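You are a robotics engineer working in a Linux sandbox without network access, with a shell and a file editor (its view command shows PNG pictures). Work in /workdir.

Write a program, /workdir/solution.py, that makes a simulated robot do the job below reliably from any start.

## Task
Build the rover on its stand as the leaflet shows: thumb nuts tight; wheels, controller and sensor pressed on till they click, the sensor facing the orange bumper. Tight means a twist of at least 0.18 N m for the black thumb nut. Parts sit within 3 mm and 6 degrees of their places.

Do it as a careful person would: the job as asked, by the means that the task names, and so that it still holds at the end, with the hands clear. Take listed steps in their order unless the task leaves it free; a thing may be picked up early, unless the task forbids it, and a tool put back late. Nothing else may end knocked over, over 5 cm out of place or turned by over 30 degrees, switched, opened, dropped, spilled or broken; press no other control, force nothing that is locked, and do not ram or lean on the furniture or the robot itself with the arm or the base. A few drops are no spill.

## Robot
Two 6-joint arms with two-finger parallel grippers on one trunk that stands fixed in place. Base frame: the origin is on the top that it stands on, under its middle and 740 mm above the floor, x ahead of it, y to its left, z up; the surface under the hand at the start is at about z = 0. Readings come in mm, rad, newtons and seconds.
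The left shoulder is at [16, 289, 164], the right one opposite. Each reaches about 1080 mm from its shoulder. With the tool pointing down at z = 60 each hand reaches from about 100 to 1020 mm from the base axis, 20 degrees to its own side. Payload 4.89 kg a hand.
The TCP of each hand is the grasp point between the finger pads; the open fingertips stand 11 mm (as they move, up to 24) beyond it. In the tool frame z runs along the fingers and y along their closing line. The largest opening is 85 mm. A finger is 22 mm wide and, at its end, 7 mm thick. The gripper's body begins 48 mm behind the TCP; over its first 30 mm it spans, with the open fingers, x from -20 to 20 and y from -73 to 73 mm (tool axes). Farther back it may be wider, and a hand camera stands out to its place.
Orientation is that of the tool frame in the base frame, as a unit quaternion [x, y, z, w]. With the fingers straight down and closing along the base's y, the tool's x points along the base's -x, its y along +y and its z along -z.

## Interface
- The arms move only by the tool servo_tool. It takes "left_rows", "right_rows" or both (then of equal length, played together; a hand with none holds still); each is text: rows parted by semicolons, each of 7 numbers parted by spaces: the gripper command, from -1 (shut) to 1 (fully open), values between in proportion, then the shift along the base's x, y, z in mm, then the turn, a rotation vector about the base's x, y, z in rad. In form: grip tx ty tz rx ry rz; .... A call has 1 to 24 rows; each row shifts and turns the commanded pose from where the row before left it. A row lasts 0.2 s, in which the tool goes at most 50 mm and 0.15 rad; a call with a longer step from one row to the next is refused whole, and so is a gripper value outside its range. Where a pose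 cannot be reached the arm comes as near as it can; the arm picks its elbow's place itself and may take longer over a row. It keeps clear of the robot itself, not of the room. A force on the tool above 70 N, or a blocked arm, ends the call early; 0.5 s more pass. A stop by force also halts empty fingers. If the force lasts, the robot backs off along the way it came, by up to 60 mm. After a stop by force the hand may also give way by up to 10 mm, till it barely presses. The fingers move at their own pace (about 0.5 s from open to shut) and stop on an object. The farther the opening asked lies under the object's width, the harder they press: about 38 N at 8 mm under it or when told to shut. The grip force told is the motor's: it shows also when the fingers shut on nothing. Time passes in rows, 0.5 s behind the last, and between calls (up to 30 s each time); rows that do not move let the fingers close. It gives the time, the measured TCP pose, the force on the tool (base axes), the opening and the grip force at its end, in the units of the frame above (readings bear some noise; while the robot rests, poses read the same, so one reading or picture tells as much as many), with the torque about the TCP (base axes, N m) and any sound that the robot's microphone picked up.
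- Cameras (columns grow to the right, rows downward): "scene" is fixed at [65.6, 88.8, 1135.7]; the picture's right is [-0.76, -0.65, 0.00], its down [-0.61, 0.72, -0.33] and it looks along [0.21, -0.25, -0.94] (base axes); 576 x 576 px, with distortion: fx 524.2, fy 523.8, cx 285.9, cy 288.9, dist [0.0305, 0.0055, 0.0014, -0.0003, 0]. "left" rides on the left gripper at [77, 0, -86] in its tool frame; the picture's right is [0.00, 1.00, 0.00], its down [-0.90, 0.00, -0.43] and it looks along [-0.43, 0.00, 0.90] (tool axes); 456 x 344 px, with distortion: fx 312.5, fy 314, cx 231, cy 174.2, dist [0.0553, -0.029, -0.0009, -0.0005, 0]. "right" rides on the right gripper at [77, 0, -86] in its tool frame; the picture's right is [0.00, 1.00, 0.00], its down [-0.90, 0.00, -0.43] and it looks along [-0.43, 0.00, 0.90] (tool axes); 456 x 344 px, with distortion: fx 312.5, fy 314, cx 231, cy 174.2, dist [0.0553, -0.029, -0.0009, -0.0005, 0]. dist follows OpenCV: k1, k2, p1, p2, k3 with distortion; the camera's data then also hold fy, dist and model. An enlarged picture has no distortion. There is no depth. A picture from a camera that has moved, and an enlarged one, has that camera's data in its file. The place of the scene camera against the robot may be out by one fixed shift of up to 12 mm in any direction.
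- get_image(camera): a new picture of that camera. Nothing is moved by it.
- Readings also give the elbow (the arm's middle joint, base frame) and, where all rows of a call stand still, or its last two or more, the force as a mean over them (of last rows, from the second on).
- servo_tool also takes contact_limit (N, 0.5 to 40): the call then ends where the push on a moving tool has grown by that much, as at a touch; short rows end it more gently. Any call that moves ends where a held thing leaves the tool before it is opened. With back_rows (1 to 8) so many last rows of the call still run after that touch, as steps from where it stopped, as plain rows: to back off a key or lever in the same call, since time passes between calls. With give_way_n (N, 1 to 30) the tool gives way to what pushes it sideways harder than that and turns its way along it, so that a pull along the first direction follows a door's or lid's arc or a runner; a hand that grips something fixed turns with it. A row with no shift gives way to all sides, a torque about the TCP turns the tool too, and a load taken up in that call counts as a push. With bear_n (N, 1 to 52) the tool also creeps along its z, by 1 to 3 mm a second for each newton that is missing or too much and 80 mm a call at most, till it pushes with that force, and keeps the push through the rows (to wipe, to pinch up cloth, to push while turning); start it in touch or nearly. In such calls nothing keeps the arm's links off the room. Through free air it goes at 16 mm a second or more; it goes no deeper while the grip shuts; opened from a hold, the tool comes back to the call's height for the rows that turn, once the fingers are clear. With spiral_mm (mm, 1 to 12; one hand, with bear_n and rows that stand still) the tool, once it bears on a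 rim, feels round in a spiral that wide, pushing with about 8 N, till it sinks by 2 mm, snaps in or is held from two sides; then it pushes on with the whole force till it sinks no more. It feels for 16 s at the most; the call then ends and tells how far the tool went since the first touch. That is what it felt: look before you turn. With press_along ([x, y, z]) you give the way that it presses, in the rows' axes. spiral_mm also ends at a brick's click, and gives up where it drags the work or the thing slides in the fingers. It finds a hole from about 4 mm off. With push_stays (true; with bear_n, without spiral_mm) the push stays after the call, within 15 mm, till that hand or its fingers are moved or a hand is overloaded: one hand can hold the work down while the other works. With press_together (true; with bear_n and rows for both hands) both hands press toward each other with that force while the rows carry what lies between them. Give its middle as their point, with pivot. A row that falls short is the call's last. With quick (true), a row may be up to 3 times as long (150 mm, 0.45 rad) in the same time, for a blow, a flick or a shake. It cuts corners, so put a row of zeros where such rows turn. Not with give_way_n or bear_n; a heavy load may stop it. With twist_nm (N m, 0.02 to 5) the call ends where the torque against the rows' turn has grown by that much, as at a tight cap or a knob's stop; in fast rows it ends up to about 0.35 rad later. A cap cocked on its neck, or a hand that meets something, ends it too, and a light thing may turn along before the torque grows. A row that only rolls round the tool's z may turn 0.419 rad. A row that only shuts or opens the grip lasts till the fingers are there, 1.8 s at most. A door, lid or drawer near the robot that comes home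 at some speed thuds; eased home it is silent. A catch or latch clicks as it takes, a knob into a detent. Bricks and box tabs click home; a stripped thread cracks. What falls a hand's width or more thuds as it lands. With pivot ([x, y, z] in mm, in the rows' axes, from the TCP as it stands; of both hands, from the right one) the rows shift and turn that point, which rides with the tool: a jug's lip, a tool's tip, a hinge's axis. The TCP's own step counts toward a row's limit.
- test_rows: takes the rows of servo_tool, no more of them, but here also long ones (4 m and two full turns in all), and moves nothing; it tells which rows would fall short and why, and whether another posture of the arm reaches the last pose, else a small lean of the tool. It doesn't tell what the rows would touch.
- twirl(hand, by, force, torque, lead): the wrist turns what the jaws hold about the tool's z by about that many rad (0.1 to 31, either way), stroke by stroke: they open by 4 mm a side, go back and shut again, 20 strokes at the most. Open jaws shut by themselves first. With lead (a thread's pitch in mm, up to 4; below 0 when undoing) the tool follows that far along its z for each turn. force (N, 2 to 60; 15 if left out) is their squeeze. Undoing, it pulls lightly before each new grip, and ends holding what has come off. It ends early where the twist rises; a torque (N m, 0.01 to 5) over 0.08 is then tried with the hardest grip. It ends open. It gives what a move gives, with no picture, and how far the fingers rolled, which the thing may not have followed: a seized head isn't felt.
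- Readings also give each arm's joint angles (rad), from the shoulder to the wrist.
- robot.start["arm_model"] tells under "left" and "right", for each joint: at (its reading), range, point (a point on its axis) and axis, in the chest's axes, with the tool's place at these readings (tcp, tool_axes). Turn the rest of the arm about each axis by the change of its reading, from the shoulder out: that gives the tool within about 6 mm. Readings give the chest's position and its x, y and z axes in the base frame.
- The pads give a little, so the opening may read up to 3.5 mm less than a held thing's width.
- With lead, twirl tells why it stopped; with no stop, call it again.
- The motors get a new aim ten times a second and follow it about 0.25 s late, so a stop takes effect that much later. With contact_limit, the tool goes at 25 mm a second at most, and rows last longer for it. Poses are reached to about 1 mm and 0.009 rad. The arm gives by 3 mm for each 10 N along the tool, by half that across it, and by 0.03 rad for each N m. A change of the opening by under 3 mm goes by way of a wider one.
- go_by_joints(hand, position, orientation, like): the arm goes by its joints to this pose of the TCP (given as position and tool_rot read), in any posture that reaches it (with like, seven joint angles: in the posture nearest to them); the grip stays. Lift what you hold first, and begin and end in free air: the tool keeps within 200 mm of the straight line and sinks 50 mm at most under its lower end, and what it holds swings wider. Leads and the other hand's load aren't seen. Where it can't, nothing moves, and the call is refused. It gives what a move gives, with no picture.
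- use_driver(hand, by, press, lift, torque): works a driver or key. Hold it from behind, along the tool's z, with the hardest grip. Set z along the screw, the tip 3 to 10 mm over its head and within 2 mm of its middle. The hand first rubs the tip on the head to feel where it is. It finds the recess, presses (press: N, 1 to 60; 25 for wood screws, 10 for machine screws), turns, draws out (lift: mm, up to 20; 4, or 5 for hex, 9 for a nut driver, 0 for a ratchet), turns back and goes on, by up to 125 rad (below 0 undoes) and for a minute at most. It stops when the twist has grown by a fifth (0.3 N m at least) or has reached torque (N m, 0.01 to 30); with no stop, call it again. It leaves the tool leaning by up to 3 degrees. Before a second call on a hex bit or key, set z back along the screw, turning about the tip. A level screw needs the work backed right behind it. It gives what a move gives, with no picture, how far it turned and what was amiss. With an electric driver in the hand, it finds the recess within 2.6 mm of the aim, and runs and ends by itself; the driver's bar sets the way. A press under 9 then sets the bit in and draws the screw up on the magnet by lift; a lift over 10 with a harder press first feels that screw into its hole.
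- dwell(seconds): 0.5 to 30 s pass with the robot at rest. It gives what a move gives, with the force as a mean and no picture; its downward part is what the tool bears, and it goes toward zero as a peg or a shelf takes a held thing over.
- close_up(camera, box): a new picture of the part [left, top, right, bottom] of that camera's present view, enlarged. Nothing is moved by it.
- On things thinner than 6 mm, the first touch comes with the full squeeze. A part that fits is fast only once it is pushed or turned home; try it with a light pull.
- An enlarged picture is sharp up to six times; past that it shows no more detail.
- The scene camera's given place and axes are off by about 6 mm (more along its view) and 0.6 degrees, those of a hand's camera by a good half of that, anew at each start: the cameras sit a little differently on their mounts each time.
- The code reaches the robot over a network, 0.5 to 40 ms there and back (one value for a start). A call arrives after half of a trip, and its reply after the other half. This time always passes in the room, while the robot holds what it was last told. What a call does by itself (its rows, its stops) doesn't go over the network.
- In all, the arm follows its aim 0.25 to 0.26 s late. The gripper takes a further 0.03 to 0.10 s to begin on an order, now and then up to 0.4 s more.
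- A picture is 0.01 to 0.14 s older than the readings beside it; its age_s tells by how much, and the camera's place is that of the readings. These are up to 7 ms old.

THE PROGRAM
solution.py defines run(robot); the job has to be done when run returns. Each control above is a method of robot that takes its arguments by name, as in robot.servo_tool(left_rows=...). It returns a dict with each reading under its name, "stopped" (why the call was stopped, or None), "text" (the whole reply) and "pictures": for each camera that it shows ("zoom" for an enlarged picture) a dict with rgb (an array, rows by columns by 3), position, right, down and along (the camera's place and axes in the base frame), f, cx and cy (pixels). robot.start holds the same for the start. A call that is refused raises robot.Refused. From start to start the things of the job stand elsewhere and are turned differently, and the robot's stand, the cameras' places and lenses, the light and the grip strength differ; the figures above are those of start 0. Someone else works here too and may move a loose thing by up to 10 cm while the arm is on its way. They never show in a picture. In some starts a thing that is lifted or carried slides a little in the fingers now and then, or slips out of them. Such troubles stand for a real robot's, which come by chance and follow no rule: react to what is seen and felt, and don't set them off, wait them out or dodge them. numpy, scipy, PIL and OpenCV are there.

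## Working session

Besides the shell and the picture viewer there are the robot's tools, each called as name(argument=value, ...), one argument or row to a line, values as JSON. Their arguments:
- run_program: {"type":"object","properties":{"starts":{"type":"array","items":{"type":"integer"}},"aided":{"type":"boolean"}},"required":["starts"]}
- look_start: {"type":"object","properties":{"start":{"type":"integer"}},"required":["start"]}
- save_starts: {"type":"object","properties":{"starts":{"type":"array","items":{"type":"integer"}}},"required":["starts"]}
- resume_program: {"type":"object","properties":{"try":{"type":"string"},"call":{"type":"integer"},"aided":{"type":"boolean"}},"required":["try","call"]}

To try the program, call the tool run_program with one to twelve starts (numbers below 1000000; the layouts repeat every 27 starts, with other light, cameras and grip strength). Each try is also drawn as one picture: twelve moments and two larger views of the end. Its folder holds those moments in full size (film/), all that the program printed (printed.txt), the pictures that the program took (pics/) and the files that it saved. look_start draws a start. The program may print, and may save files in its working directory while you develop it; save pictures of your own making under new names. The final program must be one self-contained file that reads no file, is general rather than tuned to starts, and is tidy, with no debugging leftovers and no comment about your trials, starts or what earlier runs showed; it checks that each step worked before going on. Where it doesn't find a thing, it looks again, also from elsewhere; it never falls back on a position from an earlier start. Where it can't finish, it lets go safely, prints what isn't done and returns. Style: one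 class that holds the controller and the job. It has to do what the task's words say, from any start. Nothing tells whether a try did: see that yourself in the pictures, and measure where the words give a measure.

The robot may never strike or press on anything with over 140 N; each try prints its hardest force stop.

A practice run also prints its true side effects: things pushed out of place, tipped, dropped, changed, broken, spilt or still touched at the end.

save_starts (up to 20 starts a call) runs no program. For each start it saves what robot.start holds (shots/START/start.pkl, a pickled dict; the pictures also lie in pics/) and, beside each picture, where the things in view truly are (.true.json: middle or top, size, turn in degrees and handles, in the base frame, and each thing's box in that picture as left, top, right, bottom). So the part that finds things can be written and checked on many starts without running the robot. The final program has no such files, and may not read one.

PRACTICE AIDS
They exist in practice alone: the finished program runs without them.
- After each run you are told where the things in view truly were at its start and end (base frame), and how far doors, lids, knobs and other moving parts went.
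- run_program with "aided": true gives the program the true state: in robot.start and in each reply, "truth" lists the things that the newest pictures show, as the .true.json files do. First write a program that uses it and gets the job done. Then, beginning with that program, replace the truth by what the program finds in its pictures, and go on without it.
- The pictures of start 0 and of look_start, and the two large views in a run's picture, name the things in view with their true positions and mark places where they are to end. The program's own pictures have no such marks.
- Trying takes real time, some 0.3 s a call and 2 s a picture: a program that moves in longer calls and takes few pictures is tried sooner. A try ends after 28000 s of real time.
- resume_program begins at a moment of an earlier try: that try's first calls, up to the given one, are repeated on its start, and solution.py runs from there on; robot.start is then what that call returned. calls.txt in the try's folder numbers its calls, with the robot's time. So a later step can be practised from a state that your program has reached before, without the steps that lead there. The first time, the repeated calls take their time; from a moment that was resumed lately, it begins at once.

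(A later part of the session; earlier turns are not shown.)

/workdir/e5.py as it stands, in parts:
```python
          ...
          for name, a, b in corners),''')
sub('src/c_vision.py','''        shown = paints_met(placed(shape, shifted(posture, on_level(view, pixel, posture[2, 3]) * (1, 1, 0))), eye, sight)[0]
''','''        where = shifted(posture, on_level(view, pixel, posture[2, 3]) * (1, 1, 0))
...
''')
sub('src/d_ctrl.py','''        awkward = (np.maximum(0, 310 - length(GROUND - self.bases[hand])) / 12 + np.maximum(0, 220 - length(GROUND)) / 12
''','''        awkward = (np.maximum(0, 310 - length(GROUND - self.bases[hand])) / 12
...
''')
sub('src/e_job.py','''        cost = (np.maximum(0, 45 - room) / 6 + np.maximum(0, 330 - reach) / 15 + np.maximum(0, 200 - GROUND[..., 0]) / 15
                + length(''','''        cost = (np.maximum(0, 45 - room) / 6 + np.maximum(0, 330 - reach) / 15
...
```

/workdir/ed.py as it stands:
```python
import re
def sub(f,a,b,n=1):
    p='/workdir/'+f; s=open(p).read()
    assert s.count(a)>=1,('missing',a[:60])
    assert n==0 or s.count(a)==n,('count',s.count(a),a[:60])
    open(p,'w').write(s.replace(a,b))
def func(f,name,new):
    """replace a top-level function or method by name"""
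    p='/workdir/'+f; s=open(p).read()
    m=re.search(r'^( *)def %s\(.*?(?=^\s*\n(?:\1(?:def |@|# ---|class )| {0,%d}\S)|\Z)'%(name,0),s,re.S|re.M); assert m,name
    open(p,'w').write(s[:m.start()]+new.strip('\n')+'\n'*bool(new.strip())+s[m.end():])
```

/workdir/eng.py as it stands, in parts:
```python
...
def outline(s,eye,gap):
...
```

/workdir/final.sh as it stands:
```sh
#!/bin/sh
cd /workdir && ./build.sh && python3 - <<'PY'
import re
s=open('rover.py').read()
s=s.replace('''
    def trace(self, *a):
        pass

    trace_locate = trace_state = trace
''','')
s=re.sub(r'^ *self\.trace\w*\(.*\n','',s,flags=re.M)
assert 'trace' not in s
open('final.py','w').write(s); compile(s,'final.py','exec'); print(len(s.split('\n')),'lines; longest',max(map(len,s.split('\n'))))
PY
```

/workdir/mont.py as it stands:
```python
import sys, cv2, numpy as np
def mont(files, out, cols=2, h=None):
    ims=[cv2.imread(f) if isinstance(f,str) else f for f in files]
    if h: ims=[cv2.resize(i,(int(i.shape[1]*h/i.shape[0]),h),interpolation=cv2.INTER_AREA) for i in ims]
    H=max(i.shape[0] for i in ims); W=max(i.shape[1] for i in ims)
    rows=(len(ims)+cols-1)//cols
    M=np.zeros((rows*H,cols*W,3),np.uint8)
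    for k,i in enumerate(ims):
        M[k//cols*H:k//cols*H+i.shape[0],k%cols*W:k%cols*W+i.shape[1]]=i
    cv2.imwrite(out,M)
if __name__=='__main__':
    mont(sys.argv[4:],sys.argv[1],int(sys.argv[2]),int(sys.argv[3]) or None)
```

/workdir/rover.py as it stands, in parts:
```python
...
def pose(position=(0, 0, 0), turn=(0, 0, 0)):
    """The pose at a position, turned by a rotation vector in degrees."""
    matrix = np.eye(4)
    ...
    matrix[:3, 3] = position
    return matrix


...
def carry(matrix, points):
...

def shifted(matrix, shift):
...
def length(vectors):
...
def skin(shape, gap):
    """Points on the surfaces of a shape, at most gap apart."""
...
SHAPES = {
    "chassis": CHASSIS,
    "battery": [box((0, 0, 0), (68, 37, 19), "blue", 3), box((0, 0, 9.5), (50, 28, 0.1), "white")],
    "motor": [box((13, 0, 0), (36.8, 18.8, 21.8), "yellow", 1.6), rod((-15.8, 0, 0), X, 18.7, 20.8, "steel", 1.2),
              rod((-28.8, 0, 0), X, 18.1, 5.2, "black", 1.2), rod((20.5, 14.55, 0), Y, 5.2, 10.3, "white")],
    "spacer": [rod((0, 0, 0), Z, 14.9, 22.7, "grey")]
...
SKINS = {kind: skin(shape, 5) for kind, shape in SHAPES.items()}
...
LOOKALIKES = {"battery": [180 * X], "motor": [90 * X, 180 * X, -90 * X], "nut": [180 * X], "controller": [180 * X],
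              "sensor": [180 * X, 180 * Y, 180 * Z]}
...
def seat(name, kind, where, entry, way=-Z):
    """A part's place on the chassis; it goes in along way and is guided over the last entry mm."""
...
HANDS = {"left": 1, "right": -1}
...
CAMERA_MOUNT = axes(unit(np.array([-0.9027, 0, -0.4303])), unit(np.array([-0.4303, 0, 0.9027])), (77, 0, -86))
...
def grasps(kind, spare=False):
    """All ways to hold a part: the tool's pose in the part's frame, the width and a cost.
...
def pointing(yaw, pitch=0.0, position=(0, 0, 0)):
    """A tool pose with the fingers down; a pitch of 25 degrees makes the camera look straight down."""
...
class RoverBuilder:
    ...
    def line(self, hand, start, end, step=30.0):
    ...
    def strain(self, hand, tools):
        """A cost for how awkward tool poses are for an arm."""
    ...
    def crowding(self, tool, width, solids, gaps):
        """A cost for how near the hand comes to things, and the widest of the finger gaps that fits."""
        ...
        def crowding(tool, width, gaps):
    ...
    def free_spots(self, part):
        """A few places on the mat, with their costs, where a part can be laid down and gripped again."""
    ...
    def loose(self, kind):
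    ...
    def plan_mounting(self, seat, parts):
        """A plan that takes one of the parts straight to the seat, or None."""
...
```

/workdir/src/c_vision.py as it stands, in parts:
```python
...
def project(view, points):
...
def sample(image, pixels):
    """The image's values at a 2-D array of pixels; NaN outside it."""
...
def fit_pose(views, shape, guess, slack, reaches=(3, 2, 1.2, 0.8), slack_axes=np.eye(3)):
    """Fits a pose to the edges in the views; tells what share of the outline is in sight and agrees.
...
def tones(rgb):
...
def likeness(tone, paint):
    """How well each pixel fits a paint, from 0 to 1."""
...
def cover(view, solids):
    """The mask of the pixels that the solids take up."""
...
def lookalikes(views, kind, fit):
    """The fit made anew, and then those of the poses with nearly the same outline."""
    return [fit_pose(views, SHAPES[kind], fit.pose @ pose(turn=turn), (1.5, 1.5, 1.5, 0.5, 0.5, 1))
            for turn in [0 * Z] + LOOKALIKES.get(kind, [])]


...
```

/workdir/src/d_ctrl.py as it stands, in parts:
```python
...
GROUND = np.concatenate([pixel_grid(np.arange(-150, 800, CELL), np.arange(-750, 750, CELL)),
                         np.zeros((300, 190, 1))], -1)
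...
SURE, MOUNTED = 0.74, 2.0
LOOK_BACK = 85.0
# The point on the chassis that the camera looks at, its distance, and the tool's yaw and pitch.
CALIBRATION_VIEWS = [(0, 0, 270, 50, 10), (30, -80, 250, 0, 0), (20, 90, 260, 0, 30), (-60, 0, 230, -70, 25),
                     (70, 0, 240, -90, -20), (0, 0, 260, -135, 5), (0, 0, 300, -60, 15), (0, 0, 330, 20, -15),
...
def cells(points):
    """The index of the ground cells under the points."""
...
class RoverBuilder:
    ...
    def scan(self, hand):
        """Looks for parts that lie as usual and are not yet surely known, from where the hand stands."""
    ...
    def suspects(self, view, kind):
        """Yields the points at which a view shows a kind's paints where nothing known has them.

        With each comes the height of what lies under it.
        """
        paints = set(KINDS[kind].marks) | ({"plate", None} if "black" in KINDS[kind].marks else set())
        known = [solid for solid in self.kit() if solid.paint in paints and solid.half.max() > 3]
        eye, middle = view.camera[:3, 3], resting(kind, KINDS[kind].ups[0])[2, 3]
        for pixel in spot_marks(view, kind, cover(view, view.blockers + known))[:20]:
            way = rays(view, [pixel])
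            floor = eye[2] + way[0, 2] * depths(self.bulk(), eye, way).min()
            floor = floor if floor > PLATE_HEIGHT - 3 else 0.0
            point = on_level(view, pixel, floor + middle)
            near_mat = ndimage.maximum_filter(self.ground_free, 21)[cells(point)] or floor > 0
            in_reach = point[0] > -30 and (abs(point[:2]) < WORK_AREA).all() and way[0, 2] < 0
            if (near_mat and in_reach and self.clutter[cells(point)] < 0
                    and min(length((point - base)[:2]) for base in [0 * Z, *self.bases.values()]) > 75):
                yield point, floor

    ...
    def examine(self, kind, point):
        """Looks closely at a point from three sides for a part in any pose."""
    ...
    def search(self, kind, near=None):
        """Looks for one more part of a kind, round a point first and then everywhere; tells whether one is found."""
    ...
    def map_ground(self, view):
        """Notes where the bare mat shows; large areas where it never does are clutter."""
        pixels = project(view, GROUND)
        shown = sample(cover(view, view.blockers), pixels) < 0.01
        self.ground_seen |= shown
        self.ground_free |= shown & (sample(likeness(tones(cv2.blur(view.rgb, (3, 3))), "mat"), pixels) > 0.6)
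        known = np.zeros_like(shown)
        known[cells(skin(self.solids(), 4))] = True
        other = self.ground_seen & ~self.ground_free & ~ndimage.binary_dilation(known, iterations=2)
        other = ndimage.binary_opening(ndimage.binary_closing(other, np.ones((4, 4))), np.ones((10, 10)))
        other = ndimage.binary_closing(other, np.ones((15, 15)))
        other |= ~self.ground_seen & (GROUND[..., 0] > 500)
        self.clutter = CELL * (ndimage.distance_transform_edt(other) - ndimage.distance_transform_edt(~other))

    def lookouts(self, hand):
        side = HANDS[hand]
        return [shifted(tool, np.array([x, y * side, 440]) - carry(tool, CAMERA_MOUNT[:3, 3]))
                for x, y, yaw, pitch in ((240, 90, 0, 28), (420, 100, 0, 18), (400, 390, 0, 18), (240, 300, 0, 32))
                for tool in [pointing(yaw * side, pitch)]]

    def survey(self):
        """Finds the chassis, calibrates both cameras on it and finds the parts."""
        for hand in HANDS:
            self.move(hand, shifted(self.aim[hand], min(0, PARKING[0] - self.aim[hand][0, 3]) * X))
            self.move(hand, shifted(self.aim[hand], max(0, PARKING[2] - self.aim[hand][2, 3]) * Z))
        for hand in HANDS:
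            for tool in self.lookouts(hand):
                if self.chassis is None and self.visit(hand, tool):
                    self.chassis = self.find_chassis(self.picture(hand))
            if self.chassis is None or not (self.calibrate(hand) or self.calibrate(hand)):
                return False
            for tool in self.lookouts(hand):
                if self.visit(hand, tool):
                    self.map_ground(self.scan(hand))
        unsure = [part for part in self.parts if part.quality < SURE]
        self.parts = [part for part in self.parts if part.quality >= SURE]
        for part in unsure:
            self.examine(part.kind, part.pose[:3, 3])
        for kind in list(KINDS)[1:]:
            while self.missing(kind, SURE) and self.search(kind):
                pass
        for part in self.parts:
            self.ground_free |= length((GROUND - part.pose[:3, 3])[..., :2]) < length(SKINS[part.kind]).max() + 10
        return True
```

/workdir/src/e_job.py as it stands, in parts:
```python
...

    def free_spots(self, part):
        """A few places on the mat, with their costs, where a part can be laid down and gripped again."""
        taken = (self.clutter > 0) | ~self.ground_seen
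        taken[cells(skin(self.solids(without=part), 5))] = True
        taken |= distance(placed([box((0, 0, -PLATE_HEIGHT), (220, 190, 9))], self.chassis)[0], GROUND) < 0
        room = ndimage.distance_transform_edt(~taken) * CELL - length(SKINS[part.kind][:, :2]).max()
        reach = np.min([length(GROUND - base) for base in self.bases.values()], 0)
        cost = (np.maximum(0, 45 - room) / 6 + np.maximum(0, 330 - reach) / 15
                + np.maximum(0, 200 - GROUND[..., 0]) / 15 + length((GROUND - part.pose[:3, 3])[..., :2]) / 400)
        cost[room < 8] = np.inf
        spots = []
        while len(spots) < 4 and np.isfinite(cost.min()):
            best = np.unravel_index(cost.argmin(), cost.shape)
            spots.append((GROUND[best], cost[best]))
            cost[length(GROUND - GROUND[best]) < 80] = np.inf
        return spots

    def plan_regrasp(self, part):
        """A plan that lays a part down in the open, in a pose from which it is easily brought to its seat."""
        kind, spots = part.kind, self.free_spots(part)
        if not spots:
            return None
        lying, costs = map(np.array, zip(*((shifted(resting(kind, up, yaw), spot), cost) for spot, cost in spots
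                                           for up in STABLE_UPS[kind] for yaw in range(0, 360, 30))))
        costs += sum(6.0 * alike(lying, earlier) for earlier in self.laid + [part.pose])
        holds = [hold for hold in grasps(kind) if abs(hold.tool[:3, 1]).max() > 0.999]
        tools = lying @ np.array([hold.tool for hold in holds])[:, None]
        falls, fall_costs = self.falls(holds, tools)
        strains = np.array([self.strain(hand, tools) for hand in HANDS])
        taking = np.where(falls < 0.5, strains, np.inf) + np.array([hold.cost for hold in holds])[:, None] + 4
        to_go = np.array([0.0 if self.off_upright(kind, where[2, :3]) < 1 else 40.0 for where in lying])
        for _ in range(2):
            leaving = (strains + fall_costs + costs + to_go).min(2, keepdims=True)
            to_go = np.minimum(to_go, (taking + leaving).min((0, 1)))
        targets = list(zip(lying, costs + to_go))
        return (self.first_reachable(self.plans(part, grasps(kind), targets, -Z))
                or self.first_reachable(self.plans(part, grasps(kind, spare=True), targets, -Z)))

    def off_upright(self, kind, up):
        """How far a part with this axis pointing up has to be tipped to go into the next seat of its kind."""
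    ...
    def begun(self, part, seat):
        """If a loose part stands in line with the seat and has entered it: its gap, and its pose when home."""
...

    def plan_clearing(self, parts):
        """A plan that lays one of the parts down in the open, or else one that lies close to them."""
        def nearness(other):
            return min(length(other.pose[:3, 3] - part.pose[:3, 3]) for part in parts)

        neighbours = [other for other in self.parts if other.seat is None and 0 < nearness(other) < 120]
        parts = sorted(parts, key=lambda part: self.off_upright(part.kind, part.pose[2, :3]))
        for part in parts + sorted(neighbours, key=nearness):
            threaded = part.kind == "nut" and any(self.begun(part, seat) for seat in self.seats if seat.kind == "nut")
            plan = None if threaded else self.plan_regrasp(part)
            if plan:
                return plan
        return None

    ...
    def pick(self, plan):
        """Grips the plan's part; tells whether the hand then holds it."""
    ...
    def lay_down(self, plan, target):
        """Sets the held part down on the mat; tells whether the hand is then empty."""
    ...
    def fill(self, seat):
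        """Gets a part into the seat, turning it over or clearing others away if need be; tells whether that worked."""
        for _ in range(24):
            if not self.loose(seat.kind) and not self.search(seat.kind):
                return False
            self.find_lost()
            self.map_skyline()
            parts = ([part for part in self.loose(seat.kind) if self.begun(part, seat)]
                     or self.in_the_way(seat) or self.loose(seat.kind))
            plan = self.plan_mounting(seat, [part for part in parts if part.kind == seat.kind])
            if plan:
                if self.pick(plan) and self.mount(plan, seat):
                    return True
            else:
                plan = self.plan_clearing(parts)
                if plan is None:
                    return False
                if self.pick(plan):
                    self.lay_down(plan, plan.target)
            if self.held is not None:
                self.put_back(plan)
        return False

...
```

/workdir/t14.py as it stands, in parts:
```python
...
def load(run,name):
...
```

run_program(
  starts=[17],
)

```text
start 17: the program ran to its end; ended at 405 s after 389 calls; force stops 0; side effects: none; picture: runs/030_start17/film.png
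truly, at the start (base frame, mm): yellow gear motor middle [257.0, 64.0, 11.0], turned -23.0 degrees; yellow gear motor middle [74.0, 122.0, 11.0], turned 151.0 degrees; yellow gear motor middle [251.0, -196.0, 11.0], turned -3.0 degrees; yellow gear motor middle [120.0, -241.0, 11.0], turned 168.0 degrees; blue battery pack middle [373.0, 38.0, 10.0], turned -154.0 degrees; wooden deck middle [409.0, -436.0, 26.0], turned -89.0 degrees; white spacer middle [1.0, 178.0, 12.0], turned -66.0 degrees; white spacer middle [470.0, 159.0, 12.0], turned 98.0 degrees; white spacer middle [162.0, 283.0, 12.0], turned 141.0 degrees; white spacer middle [189.0, 346.0, 12.0], turned -165.0 degrees; rover wheel middle [299.0, 183.0, 34.0], turned -13.0 degrees; rover wheel middle [312.0, 242.0, 34.0], turned 167.0 degrees; rover wheel middle [171.0, -333.0, 34.0], turned 2.0 degrees; rover wheel middle [176.0, -370.0, 30.0], turned 162.0 degrees; black thumb nut middle [190.0, -147.0, 9.0], turned -91.0 degrees; black thumb nut middle [392.0, -273.0, 9.0], turned 90.0 degrees
truly, at the end (base frame, mm): yellow gear motor middle [205.0, 6.0, 55.0], turned 0.0 degrees; yellow gear motor middle [205.0, -106.0, 55.0], turned 0.0 degrees; yellow gear motor middle [251.0, -196.0, 11.0], turned -3.0 degrees; yellow gear motor middle [296.0, -106.0, 55.0], turned -180.0 degrees; blue battery pack middle [251.0, -49.0, 54.0], turned 90.0 degrees; wooden deck middle [409.0, -436.0, 26.0], turned -89.0 degrees; white spacer middle [1.0, 178.0, 12.0], turned -66.0 degrees; white spacer middle [470.0, 159.0, 12.0], turned 98.0 degrees; rover wheel middle [299.0, 183.0, 34.0], turned -13.0 degrees; rover wheel middle [312.0, 242.0, 34.0], turned 167.0 degrees; rover wheel middle [171.0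, -333.0, 34.0], turned 2.0 degrees; rover wheel middle [176.0, -370.0, 30.0], turned 162.0 degrees; black thumb nut middle [190.0, -147.0, 9.0], turned -91.0 degrees; black thumb nut middle [392.0, -273.0, 9.0], turned 90.0 degrees; black thumb nut middle [124.0, -57.0, 9.0], turned 138.0 degrees; black thumb nut middle [264.0, -263.0, 9.0], turned -35.0 degrees
```

```bash
cd /workdir && grep -v '^$' runs/030_start17/printed.txt | grep -v 'chassis o\|sight o\|grip o\|in gap' | cut -c1-150; python3 mont.py tmp/a.jpg 1 900 runs/030_start17/film/00_0s.png
```

```text
[31] cal left True [-2.71 -0.54  2.29  0.04 -0.11 -0.02] [250.87 -49.55  43.46   0.     0.     0.08]
[36]   found battery [373.5  39.    9.3] 0.72
[36]   found motor [ 252.6 -190.     9.6] 0.93
[36]   found motor [ 71.9 117.6  10.9] 0.92
[36]   found motor [255.5  59.8  10.7] 0.78
[36]   found motor [ 122.7 -234.2   11.2] 0.72
[36]   found wheel [299.4 185.6  33.9] 0.94
[36]   found wheel [22.2 31.2 34. ] 0.37
[36]   found nut [102.6 369.3   8.7] 0.28
[36]   found nut [ 191.2 -145.7    9. ] 0.93
[36]   found nut [124.8 -56.3   9. ] 0.95
[36]   found nut [-23.4  18.8   9. ] 0.24
[36]   found spacer [162.3 283.1  11.5] 0.93
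[36]   found spacer [  2.6 177.9  11.4] 0.85
[36]   found spacer [189.8 346.1  11.3] 0.96
[36]   found spacer [371.1  41.6  11.4] 0.32
[36]   found spacer [381.1  24.3  11.5] 0.32
[44]   found sensor [387.7 295.2  13.8] 0.92
[44]   found controller [ 408.7 -145.8    8.3] 0.84
[44]   found wheel [313.3 243.6  33.9] 0.94
[44]   found wheel [681.4  -3.9  34. ] 0.32
[44]   found nut [692.7   8.8   9.3] 0.33
[44]   found nut [703.1 -52.5   9.1] 0.33
[44]   found spacer [470.9 160.   11.4] 0.93
[49]   found nut [604.8 682.    9.5] 0.09
[52]   found wheel [340.1 453.9  34. ] 0.22
[52]   found nut [-35.2 -15.    9.1] 0.44
[82] cal right True [ 1.55  0.38  2.39 -0.27  0.12 -0.16] [250.63 -50.56  43.72  -0.    -0.     0.01]
[88]   found battery [373.7  38.2   9.5] 0.79
[88]   found motor [ 122.  -235.6   10.8] 0.92
[88]   found wheel [ 171.7 -335.3   33.7] 0.99
[88]   found wheel [ 27.7 -30.9  34. ] 0.34
[88]   found nut [ 265.1 -263.2    9. ] 0.96
[88]   found nut [ 32.3 -26.5   9. ] 0.25
[88]   found nut [ 100.8 -372.6    8.2] 0.29
[88]   found nut [ -3.1 -12.9   9.1] 0.34
[93]   found deck [ 409.8 -435.9    1.9] 0.54
[93]   found nut [ 662.  -126.9    9.1] 0.41
[93]   found nut [ 393.1 -272.6    9. ] 0.91
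[98]   found deck [ 410.  -436.     1.6] 0.9
[98]   found wheel [ 343.2 -612.6   34. ] 0.1
[102]   found wheel [ 173.5 -348.9   34. ] 0.41
[102]   found wheel [ 331.9 -528.5   34. ] 0.23
[102]   found wheel [ 237.9 -566.    34. ] 0.58
[102]   found wheel [-19.2  -8.4  34. ] 0.36
[118]   locate wheel o1 [ 250.98 -587.54   26.92   31.05  -82.69    7.86] up [0.96 0.27 0.03] a0.19 s1.00 -384
[118]   found wheel [ 251.  -587.5   28. ] 0.19
[118] SEARCH wheel None
[131]   weigh wheel [ 264. -181.   28.] 0 0.25
[131]   weigh wheel [263.  49.  28.] 0 0.25
[137]   weigh wheel [ 181. -372.   28.] 0 0.43
[137]   weigh wheel [  38. -247.   28.] 0 0.25
[147]   weigh wheel [272.  65.  28.] 0 0.25
[150]   weigh wheel [481.  82.  28.] 0 0.25
[150]   weigh wheel [401. 312.  28.] 0 0.25
[153]   weigh wheel [ 38. 247.  28.] 0 0.37
[153]   weigh wheel [331. 265.  28.] 0 0.00
[157]   weigh wheel [ 104. -233.   28.] 0 0.25
[163]   weigh wheel [  88. -332.   28.] 0 0.44
[175]   weigh wheel [270.  58.  28.] 0 0.25
[175]   weigh wheel [ 169. -300.   28.] 0 0.25
   test: right hand would fall short: row 5, 6, 7, 8, 9, 10 (row 5: the arm would meet the robot's body; short by 8.0 mm and 0.122 rad; another postur
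[212]   locate wheel o4 [ 176.21 -372.15   31.79   17.95  -44.08   84.68] up [ 0.63 -0.26  0.73] a0.97 s0.97 558
[212]   found wheel [ 176.2 -372.2   31.8] 0.97
[212] SAVED survey call 219
[212] PLAN battery right cost 1.7 from [374.  38.   9.] lean 0 0 roll -16 46 tcp [ 0.   0.  18.5] w 68 82 76
A battery is not where it should be; looking for it.
[244] SEARCH battery [372.85  37.53   9.38]
[247]   weigh battery [361.  69.  10.] 0 1.05
[260]   locate battery o8 [366.61  78.99   8.94   0.44  -0.06 -61.23] up [-0.    0.01  1.  ] a0.92 s1.00 500
[260]   found battery [366.6  79.    9.5] 0.92
[260] PLAN battery right cost 0.4 from [367.  79.  10.] lean 0 0 roll 73 -44 tcp [-0.   0.  16.5] w 37 51 45
[299]   seat o14 a0.98 s1.00 [0.82 0.33 0.05] [0.59 0.25 0.08]
[299] DONE battery
[304] PLAN motor left cost 1.6 from [ 72. 118.  11.] lean 0 0 roll -145 59 tcp [-17.5   0.   17.7] w 18.7 32.7 26.7
[344]   seat o18 a0.96 s1.00 [0.47 0.08 0.22] [-0.07 -0.08  0.17]
[344] DONE front left motor
[344] PLAN motor left cost 2.3 from [256.  60.  11.] lean 0 0 roll 19 52 tcp [-17.5   0.  -21.7] w 18.7 32.7 26.7
[370]   seat o22 a0.97 s1.00 [-0.09  0.18  0.58] [ 0.17  0.22 -0.15]
[370] DONE front right motor
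[375] PLAN motor right cost 5.0 from [ 122. -236.   11.] lean 20 20 roll -61 -45 tcp [-17.5  -7.4 -20.4] w 18.7 32.7 22.7
[405]   seat o26 a0.90 s1.00 [-0.31  0.07  0.18] [-0.3  -0.92  0.46]
[405] DONE rear left motor
[405] SAVED seat3 call 389
None
None
cpu 73.4127569
```

View /workdir/tmp/a.jpg

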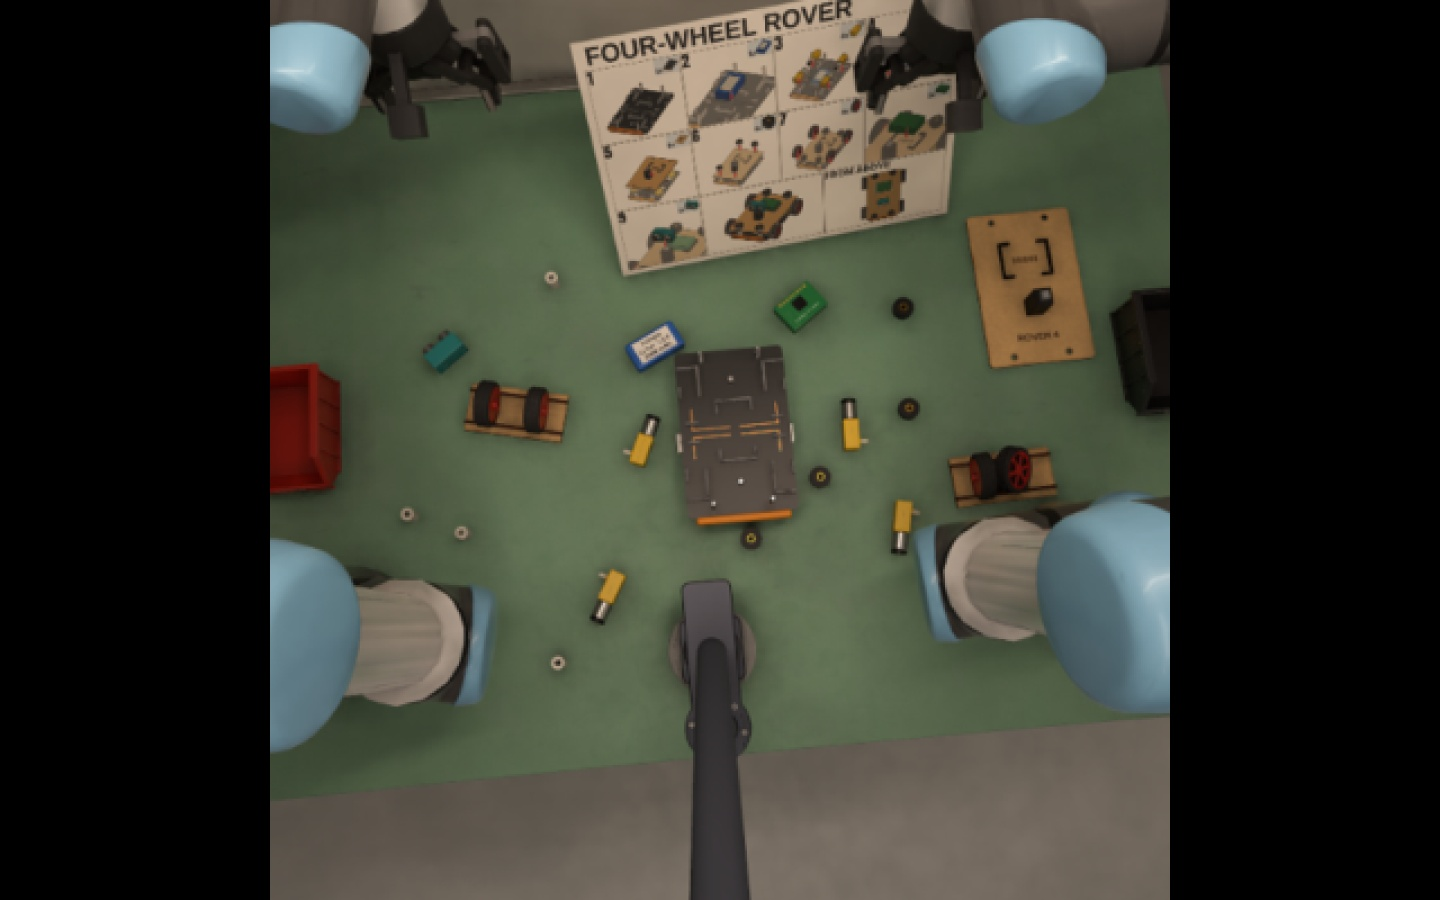

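```bash
cd /workdir && cat > t43.py <<'E'
from t14 import *
b=load('030_start17','seat3')
m=b.loose('motor')[0]; print(m.pose.round(2), m.quality)
print(carry(m.pose,SKINS['motor'])[:,2].min())
print(b.plan_mounting(b.seats[4],[m]))
print(b.free_spots(m))
solids=b.solids(without=m)
n=0
for h in grasps('motor'):
    t=m.pose@h.tool
    if -t[2,2]>0.99: print(t[:3,3].round(),h.width,[round(float(b.strain(x,t)),1) for x in HANDS],b.crowding(t,h.width,solids,(14,6)))
E
python3 t43.py; ls runs/030_start17/pics | grep png | head -40 | tr '\n' ' '
```

```text
[[  -1.      0.01   -0.06  252.61]
 [   0.06   -0.     -1.   -189.96]
 [  -0.01   -1.      0.      9.61]
 [   0.      0.      0.      1.  ]] 0.927007299270073
-10.207737665132651
None
[(array([200., 120.,   0.]), np.float64(0.7859907326813221)), (array([405., 105.,   0.]), np.float64(0.8300101121705342)), (array([ 590., -420.,    0.]), np.float64(1.0208754885436053)), (array([560., 160.,   0.]), np.float64(1.1644850645295342))]
[ 253. -190.   22.] 63 [2.7, 0.4] (np.float64(0.0), 77)
[ 253. -190.   26.] 63 [2.7, 0.4] (np.float64(0.0), 77)
[ 253. -190.   30.] 63 [2.7, 0.4] (np.float64(0.0), 77)
[ 253. -190.   22.] 63 [10.2, 0.1] (np.float64(0.0), 77)
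[ 253. -190.   26.] 63 [10.2, 0.1] (np.float64(0.0), 77)
[ 253. -190.   30.] 63 [10.2, 0.1] (np.float64(0.0), 77)
[ 240. -189.   31.] 22 [4.4, 0.0] (np.float64(0.0), 36)
[ 240. -189.   35.] 22 [4.4, 0.0] (np.float64(0.0), 36)
[ 239. -189.   39.] 22 [4.4, 0.0] (np.float64(0.0), 36)
[ 240. -189.   31.] 22 [4.6, 0.6] (np.float64(0.0), 36)
[ 240. -189.   35.] 22 [4.6, 0.6] (np.float64(0.0), 36)
[ 239. -189.   39.] 22 [4.6, 0.6] (np.float64(0.0), 36)
[ 270. -191.   27.] 18.7 [2.8, 0.0] (np.float64(0.0), 32.7)
[ 270. -191.   31.] 18.7 [2.8, 0.0] (np.float64(0.0), 32.7)
[ 270. -191.   27.] 18.7 [1.9, 0.6] (np.float64(0.0), 32.7)
[ 270. -191.   31.] 18.7 [1.9, 0.6] (np.float64(0.0), 32.7)
000_left.png 000_right.png 000_scene.png 009_zoom.png 014_zoom.png 018_zoom.png 023_zoom.png 028_zoom.png 032_zoom.png 037_zoom.png 041_zoom.png 042_zoom.png 043_zoom.png 044_zoom.png 045_zoom.png 046_zoom.png 047_zoom.png 048_zoom.png 049_zoom.png 050_zoom.png 051_zoom.png 052_zoom.png 053_zoom.png 054_zoom.png 055_zoom.png 056_zoom.png 057_zoom.png 061_zoom.png 062_zoom.png 063_zoom.png 064_zoom.png 065_zoom.png 066_zoom.png 067_zoom.png 068_zoom.png 072_zoom.png 073_zoom.png 076_zoom.png 077_zoom.png 078_zoom.png 
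```

```bash
cd /workdir && cat > t44.py <<'E'
from t14 import *
b=load('030_start17','survey')
im=np.zeros(GROUND.shape[:2]+(3,),np.uint8); im[b.ground_seen]=(90,90,90); im[b.ground_free]=(60,160,60); im[b.clutter>0]+=np.array((0,0,90),np.uint8)
im=cv2.resize(im,None,fx=3,fy=3,interpolation=cv2.INTER_NEAREST)
for x in (-100,0,300,600): cv2.line(im,(int((x+150)/5*3),0),(int((x+150)/5*3),900),(255,255,255),1)
for y in (-420,0,420): cv2.circle(im,(int(((60 if y else 0)+150)/5*3),int((y+750)/5*3)),8,(0,255,255),1)
cv2.imwrite('tmp/a.png',cv2.rotate(im[::-1],cv2.ROTATE_90_COUNTERCLOCKWISE))
E
python3 t44.py
```

```text
(no output)
```

View /workdir/tmp/a.png

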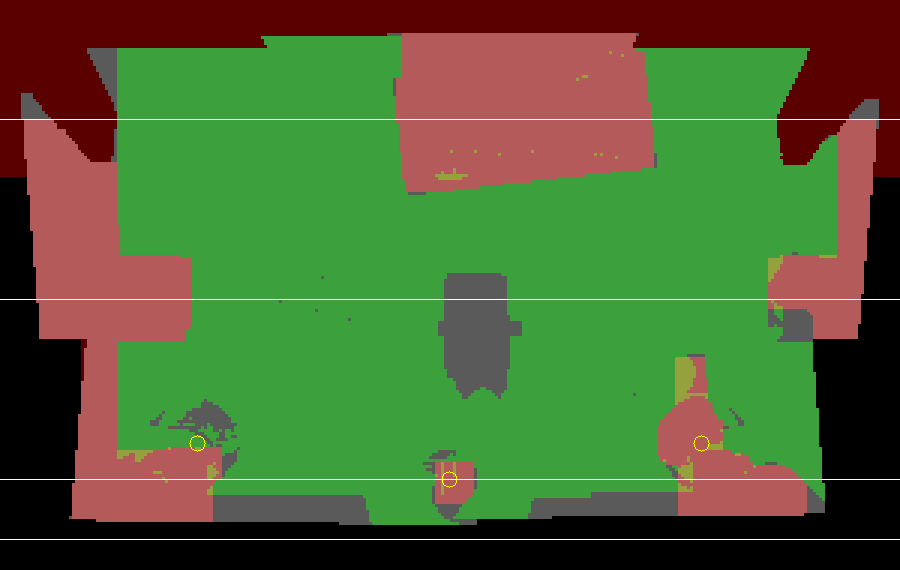

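```bash
cd /workdir && cat > tmp/e.py <<'E'
from ed import *
f='src/c_vision.py'
sub(f,'''    """The fit made anew, and then those of the poses with nearly the same outline."""
    return [fit_pose(views, SHAPES[kind], fit.pose @ pose(turn=turn), (1.5, 1.5, 1.5, 0.5, 0.5, 1))
            for turn in [0 * Z] + LOOKALIKES.get(kind, [])]
''','''    """The fit made anew, and then those of the poses with nearly the same outline that are not sunk in the mat."""
    rivals = [fit.pose @ pose(turn=turn) for turn in LOOKALIKES.get(kind, [])]
    return [fit_pose(views, SHAPES[kind], where, (1.5, 1.5, 1.5, 0.5, 0.5, 1))
            for where in [fit.pose] + [rival for rival in rivals if carry(rival, SKINS[kind])[:, 2].min() > -4]]
''')
f='src/d_ctrl.py'
sub(f,'point[0] > -30 and','point[0] > -110 and')
sub(f,'''        """Notes where the bare mat shows; large areas where it never does are clutter."""
        pixels = project(view, GROUND)
        shown = sample(cover(view, view.blockers), pixels) < 0.01
        self.ground_seen |= shown
        self.ground_free |= shown & (sample(likeness(tones(cv2.blur(view.rgb, (3, 3))), "mat"), pixels) > 0.6)
        known = np.zeros_like(shown)
        known[cells(skin(self.solids(), 4))] = True
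''','''        """Notes where the bare mat or the kit's wood shows."""
        pixels, tone = project(view, GROUND), tones(cv2.blur(view.rgb, (3, 3)))
        shown = sample(cover(view, view.blockers), pixels) < 0.01
        self.ground_seen |= shown
        self.ground_free |= shown & (sample(np.maximum(likeness(tone, "mat"), likeness(tone, "wood")), pixels) > 0.6)

    def map_clutter(self):
        """Takes the large areas in which neither the mat nor a known thing was seen for clutter."""
        known = np.zeros_like(self.ground_seen)
        known[cells(skin(self.solids(), 4))] = True
''')
sub(f,'''                    self.map_ground(self.scan(hand))
''','''                    self.map_ground(self.scan(hand))
            self.map_clutter()
''')
sub(f,'''        for part in self.parts:
            self.ground_free |= length''','''        self.map_clutter()
        for part in self.parts:
            self.ground_free |= length''')
sub(f,'''        side = HANDS[hand]
        return [shifted(tool, np.array([x, y * side, 440]) - carry(tool, CAMERA_MOUNT[:3, 3]))
                for x, y, yaw, pitch in ((240, 90, 0, 28), (420, 100, 0, 18), (400, 390, 0, 18), (240, 300, 0, 32))
                for tool in [pointing(yaw * side, pitch)]]
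''','''        """The tool poses from which a hand's camera takes in its half of the table."""
        return [shifted(tool, np.array([x, y * HANDS[hand], 440]) - carry(tool, CAMERA_MOUNT[:3, 3]))
                for x, y, pitch in LOOKOUTS for tool in [pointing(0, pitch)]]
''')
sub(f,'''# The point on the chassis that''','''# The places of the left hand's camera for a look over the table, and the tool's pitch there.
LOOKOUTS = [(240, 90, 28), (420, 100, 18), (400, 390, 18), (240, 300, 32), (170, 160, 42)]
# The point on the chassis that''')
f='src/e_job.py'
sub(f,'''    def free_spots(self, part):
        """A few places on the mat, with their costs, where a part can be laid down and gripped again."""
        taken = (self.clutter > 0) | ~self.ground_seen
''','''    def free_spots(self, part, away_from=()):
        """A few places on the mat, with their costs, where a part can be laid down and gripped again."""
        taken = (self.clutter > 0) | ~self.ground_seen
        for other in away_from:
            taken |= length((GROUND - other.pose[:3, 3])[..., :2]) < NEIGHBOURHOOD
''')
sub(f,'''    def plan_regrasp(self, part):
        """A plan that lays a part down in the open, in a pose from which it is easily brought to its seat."""
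        kind, spots = part.kind, self.free_spots(part)
''','''    def plan_regrasp(self, part, away_from=()):
        """A plan that lays a part down in the open, in a pose from which it is easily brought to its seat."""
        kind, spots = part.kind, self.free_spots(part, away_from)
''')
func(f,'plan_clearing','''
    def plan_clearing(self, parts, away_from=()):
        """A plan that lays one of the parts down in the open, or None. A nut on its thread stays there."""
        for part in parts:
            threaded = part.kind == "nut" and any(self.begun(part, seat) for seat in self.seats if seat.kind == "nut")
            plan = None if threaded else self.plan_regrasp(part, away_from)
            if plan:
                return plan
        return None

    def neighbours(self, parts):
        """The other loose parts that lie close to these, the nearest first."""
        def nearness(other):
            return min(length(other.pose[:3, 3] - part.pose[:3, 3]) for part in parts)

        return sorted((other for other in self.parts if other.seat is None and 0 < nearness(other) < NEIGHBOURHOOD),
                      key=nearness)
''')
sub(f,'''        for _ in range(24):
            if not self.loose(seat.kind) and not self.search(seat.kind):
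                return False
''','''        examined = False
        for _ in range(24):
            if not self.loose(seat.kind) and not self.search(seat.kind):
                return False
''')
sub(f,'''            else:
                plan = self.plan_clearing(parts)
                if plan is None:
                    return False
                if self.pick(plan):
                    self.lay_down(plan, plan.target)
''','''            else:
                plan = self.plan_clearing(sorted(parts, key=lambda part: self.off_upright(part.kind, part.pose[2, :3])))
                if plan is None and not examined:
                    examined = True
                    for part in parts:
                        self.examine(part.kind, part.pose[:3, 3])
                    continue
                plan = plan or self.plan_clearing(self.neighbours(parts), parts)
                if plan is None:
                    return False
                if self.pick(plan):
                    self.lay_down(plan, plan.target)
''')
sub('src/d_ctrl.py','LOOK_BACK = 85.0\n','LOOK_BACK = 85.0\nNEIGHBOURHOOD = 120.0\n')
E
PYTHONPATH=. python3 tmp/e.py && ./final.sh && grep -n "def fill" -A40 src/e_job.py && grep -n "def plan_clearing" -B3 -A22 src/e_job.py
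```

```text
1982 lines; longest 120
530:    def fill(self, seat):
531-        """Gets a part into the seat, turning it over or clearing others away if need be; tells whether that worked."""
532-        examined = False
533-        for _ in range(24):
534-            if not self.loose(seat.kind) and not self.search(seat.kind):
535-                return False
536-            self.find_lost()
537-            self.map_skyline()
538-            parts = ([part for part in self.loose(seat.kind) if self.begun(part, seat)]
539-                     or self.in_the_way(seat) or self.loose(seat.kind))
540-            plan = self.plan_mounting(seat, [part for part in parts if part.kind == seat.kind])
541-            if plan:
542-                if self.pick(plan) and self.mount(plan, seat):
543-                    return True
544-            else:
545-                plan = self.plan_clearing(sorted(parts, key=lambda part: self.off_upright(part.kind, part.pose[2, :3])))
546-                if plan is None and not examined:
547-                    examined = True
548-                    for part in parts:
549-                        self.examine(part.kind, part.pose[:3, 3])
550-                    continue
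551-                plan = plan or self.plan_clearing(self.neighbours(parts), parts)
552-                if plan is None:
553-                    return False
554-                if self.pick(plan):
555-                    self.lay_down(plan, plan.target)
556-            if self.held is not None:
557-                self.put_back(plan)
558-        return False
559-
560-    # ------------------------------------------------------------ the job
561-
562-    def build(self):
563-        """Does the leaflet's steps in their order, as far as they work."""
564-        if not self.survey():
565-            print("The chassis could not be found and measured.")
566-            return
567-        for seat in self.seats:
568-            if not self.fill(seat):
569-                return
570-
178-                return plan
179-        return None
180-
181:    def plan_clearing(self, parts, away_from=()):
182-        """A plan that lays one of the parts down in the open, or None. A nut on its thread stays there."""
183-        for part in parts:
184-            threaded = part.kind == "nut" and any(self.begun(part, seat) for seat in self.seats if seat.kind == "nut")
185-            plan = None if threaded else self.plan_regrasp(part, away_from)
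186-            if plan:
187-                return plan
188-        return None
189-
190-    def neighbours(self, parts):
191-        """The other loose parts that lie close to these, the nearest first."""
192-        def nearness(other):
193-            return min(length(other.pose[:3, 3] - part.pose[:3, 3]) for part in parts)
194-
195-        return sorted((other for other in self.parts if other.seat is None and 0 < nearness(other) < NEIGHBOURHOOD),
196-                      key=nearness)
197-
198-    def in_the_way(self, seat):
199-        """The loose parts that lie on the chassis, or that would hinder the seat's wheel."""
200-        where, way = self.chassis @ seat.where, self.chassis[:3, :3] @ seat.way
201-        space = [solid for out in (0, 12) if seat.kind == "wheel"
202-                 for solid in placed(SHAPES[seat.kind], shifted(where, -out * way))]
203-        return [part for part in self.parts if part.seat is None and (
```

```bash
cd /workdir && ls && cat drv.py && cat build.sh final.sh && wc -l src/*.py
```

```text
__pycache__
ba.py
build.sh
dev.py
dims1.py
dims2.py
dims3.py
drv.py
dv.py
e1.py
e2.py
e3.py
e4.py
e5.py
ed.py
eng.py
final.py
final.sh
geo.py
lg.sh
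mont.py
pics
rover.py
runs
shots
solution.py
src
st.sh
start0
t1.py
t10.py
t11.py
t12.py
t13.py
t14.py
t15.py
t16.py
t17.py
t18.py
t19.py
t2.py
t20.py
t21.py
t22.py
t23.py
t24.py
t25.py
t26.py
t27.py
t28.py
t29.py
t3.py
t30.py
t31.py
t32.py
t33.py
t34.py
t35.py
t36.py
t37.py
t38.py
t39.py
t4.py
t40.py
t41.py
t42.py
t43.py
t44.py
t5.py
t6.py
t7.py
t8.py
t9.py
tmp
v1.py
xcal.py
xlib.py
import sys
sys.path.insert(0,'/workdir')
from dev import *
def run(robot):
    b=Dev2(robot); b.DROP=0.10
    try:
        ok=b.survey(); b.save('survey')
        for k,seat in enumerate(b.seats):
            if not b.fill(seat): b.save('fail'); return
            if k in(8,9,13,17): b.save('seat%d'%k)
            if k==13: b.retest()
    except Exception:
        import traceback; traceback.print_exc(file=sys.stdout); b.save('fail')
    finally:
        for h in HANDS: b.park(h)
        print('cpu',time.process_time()); print('\n'*3000)
#!/bin/sh
cd /workdir && cat src/*.py > rover.py
#!/bin/sh
cd /workdir && ./build.sh && python3 - <<'PY'
import re
s=open('rover.py').read()
s=s.replace('''
    def trace(self, *a):
        pass

    trace_locate = trace_state = trace
''','')
s=re.sub(r'^ *self\.trace\w*\(.*\n','',s,flags=re.M)
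assert 'trace' not in s
open('final.py','w').write(s); compile(s,'final.py','exec'); print(len(s.split('\n')),'lines; longest',max(map(len,s.split('\n'))))
PY
   217 src/a_head.py
   248 src/b_kit.py
   311 src/c_vision.py
   628 src/d_ctrl.py
   594 src/e_job.py
  1998 total
```

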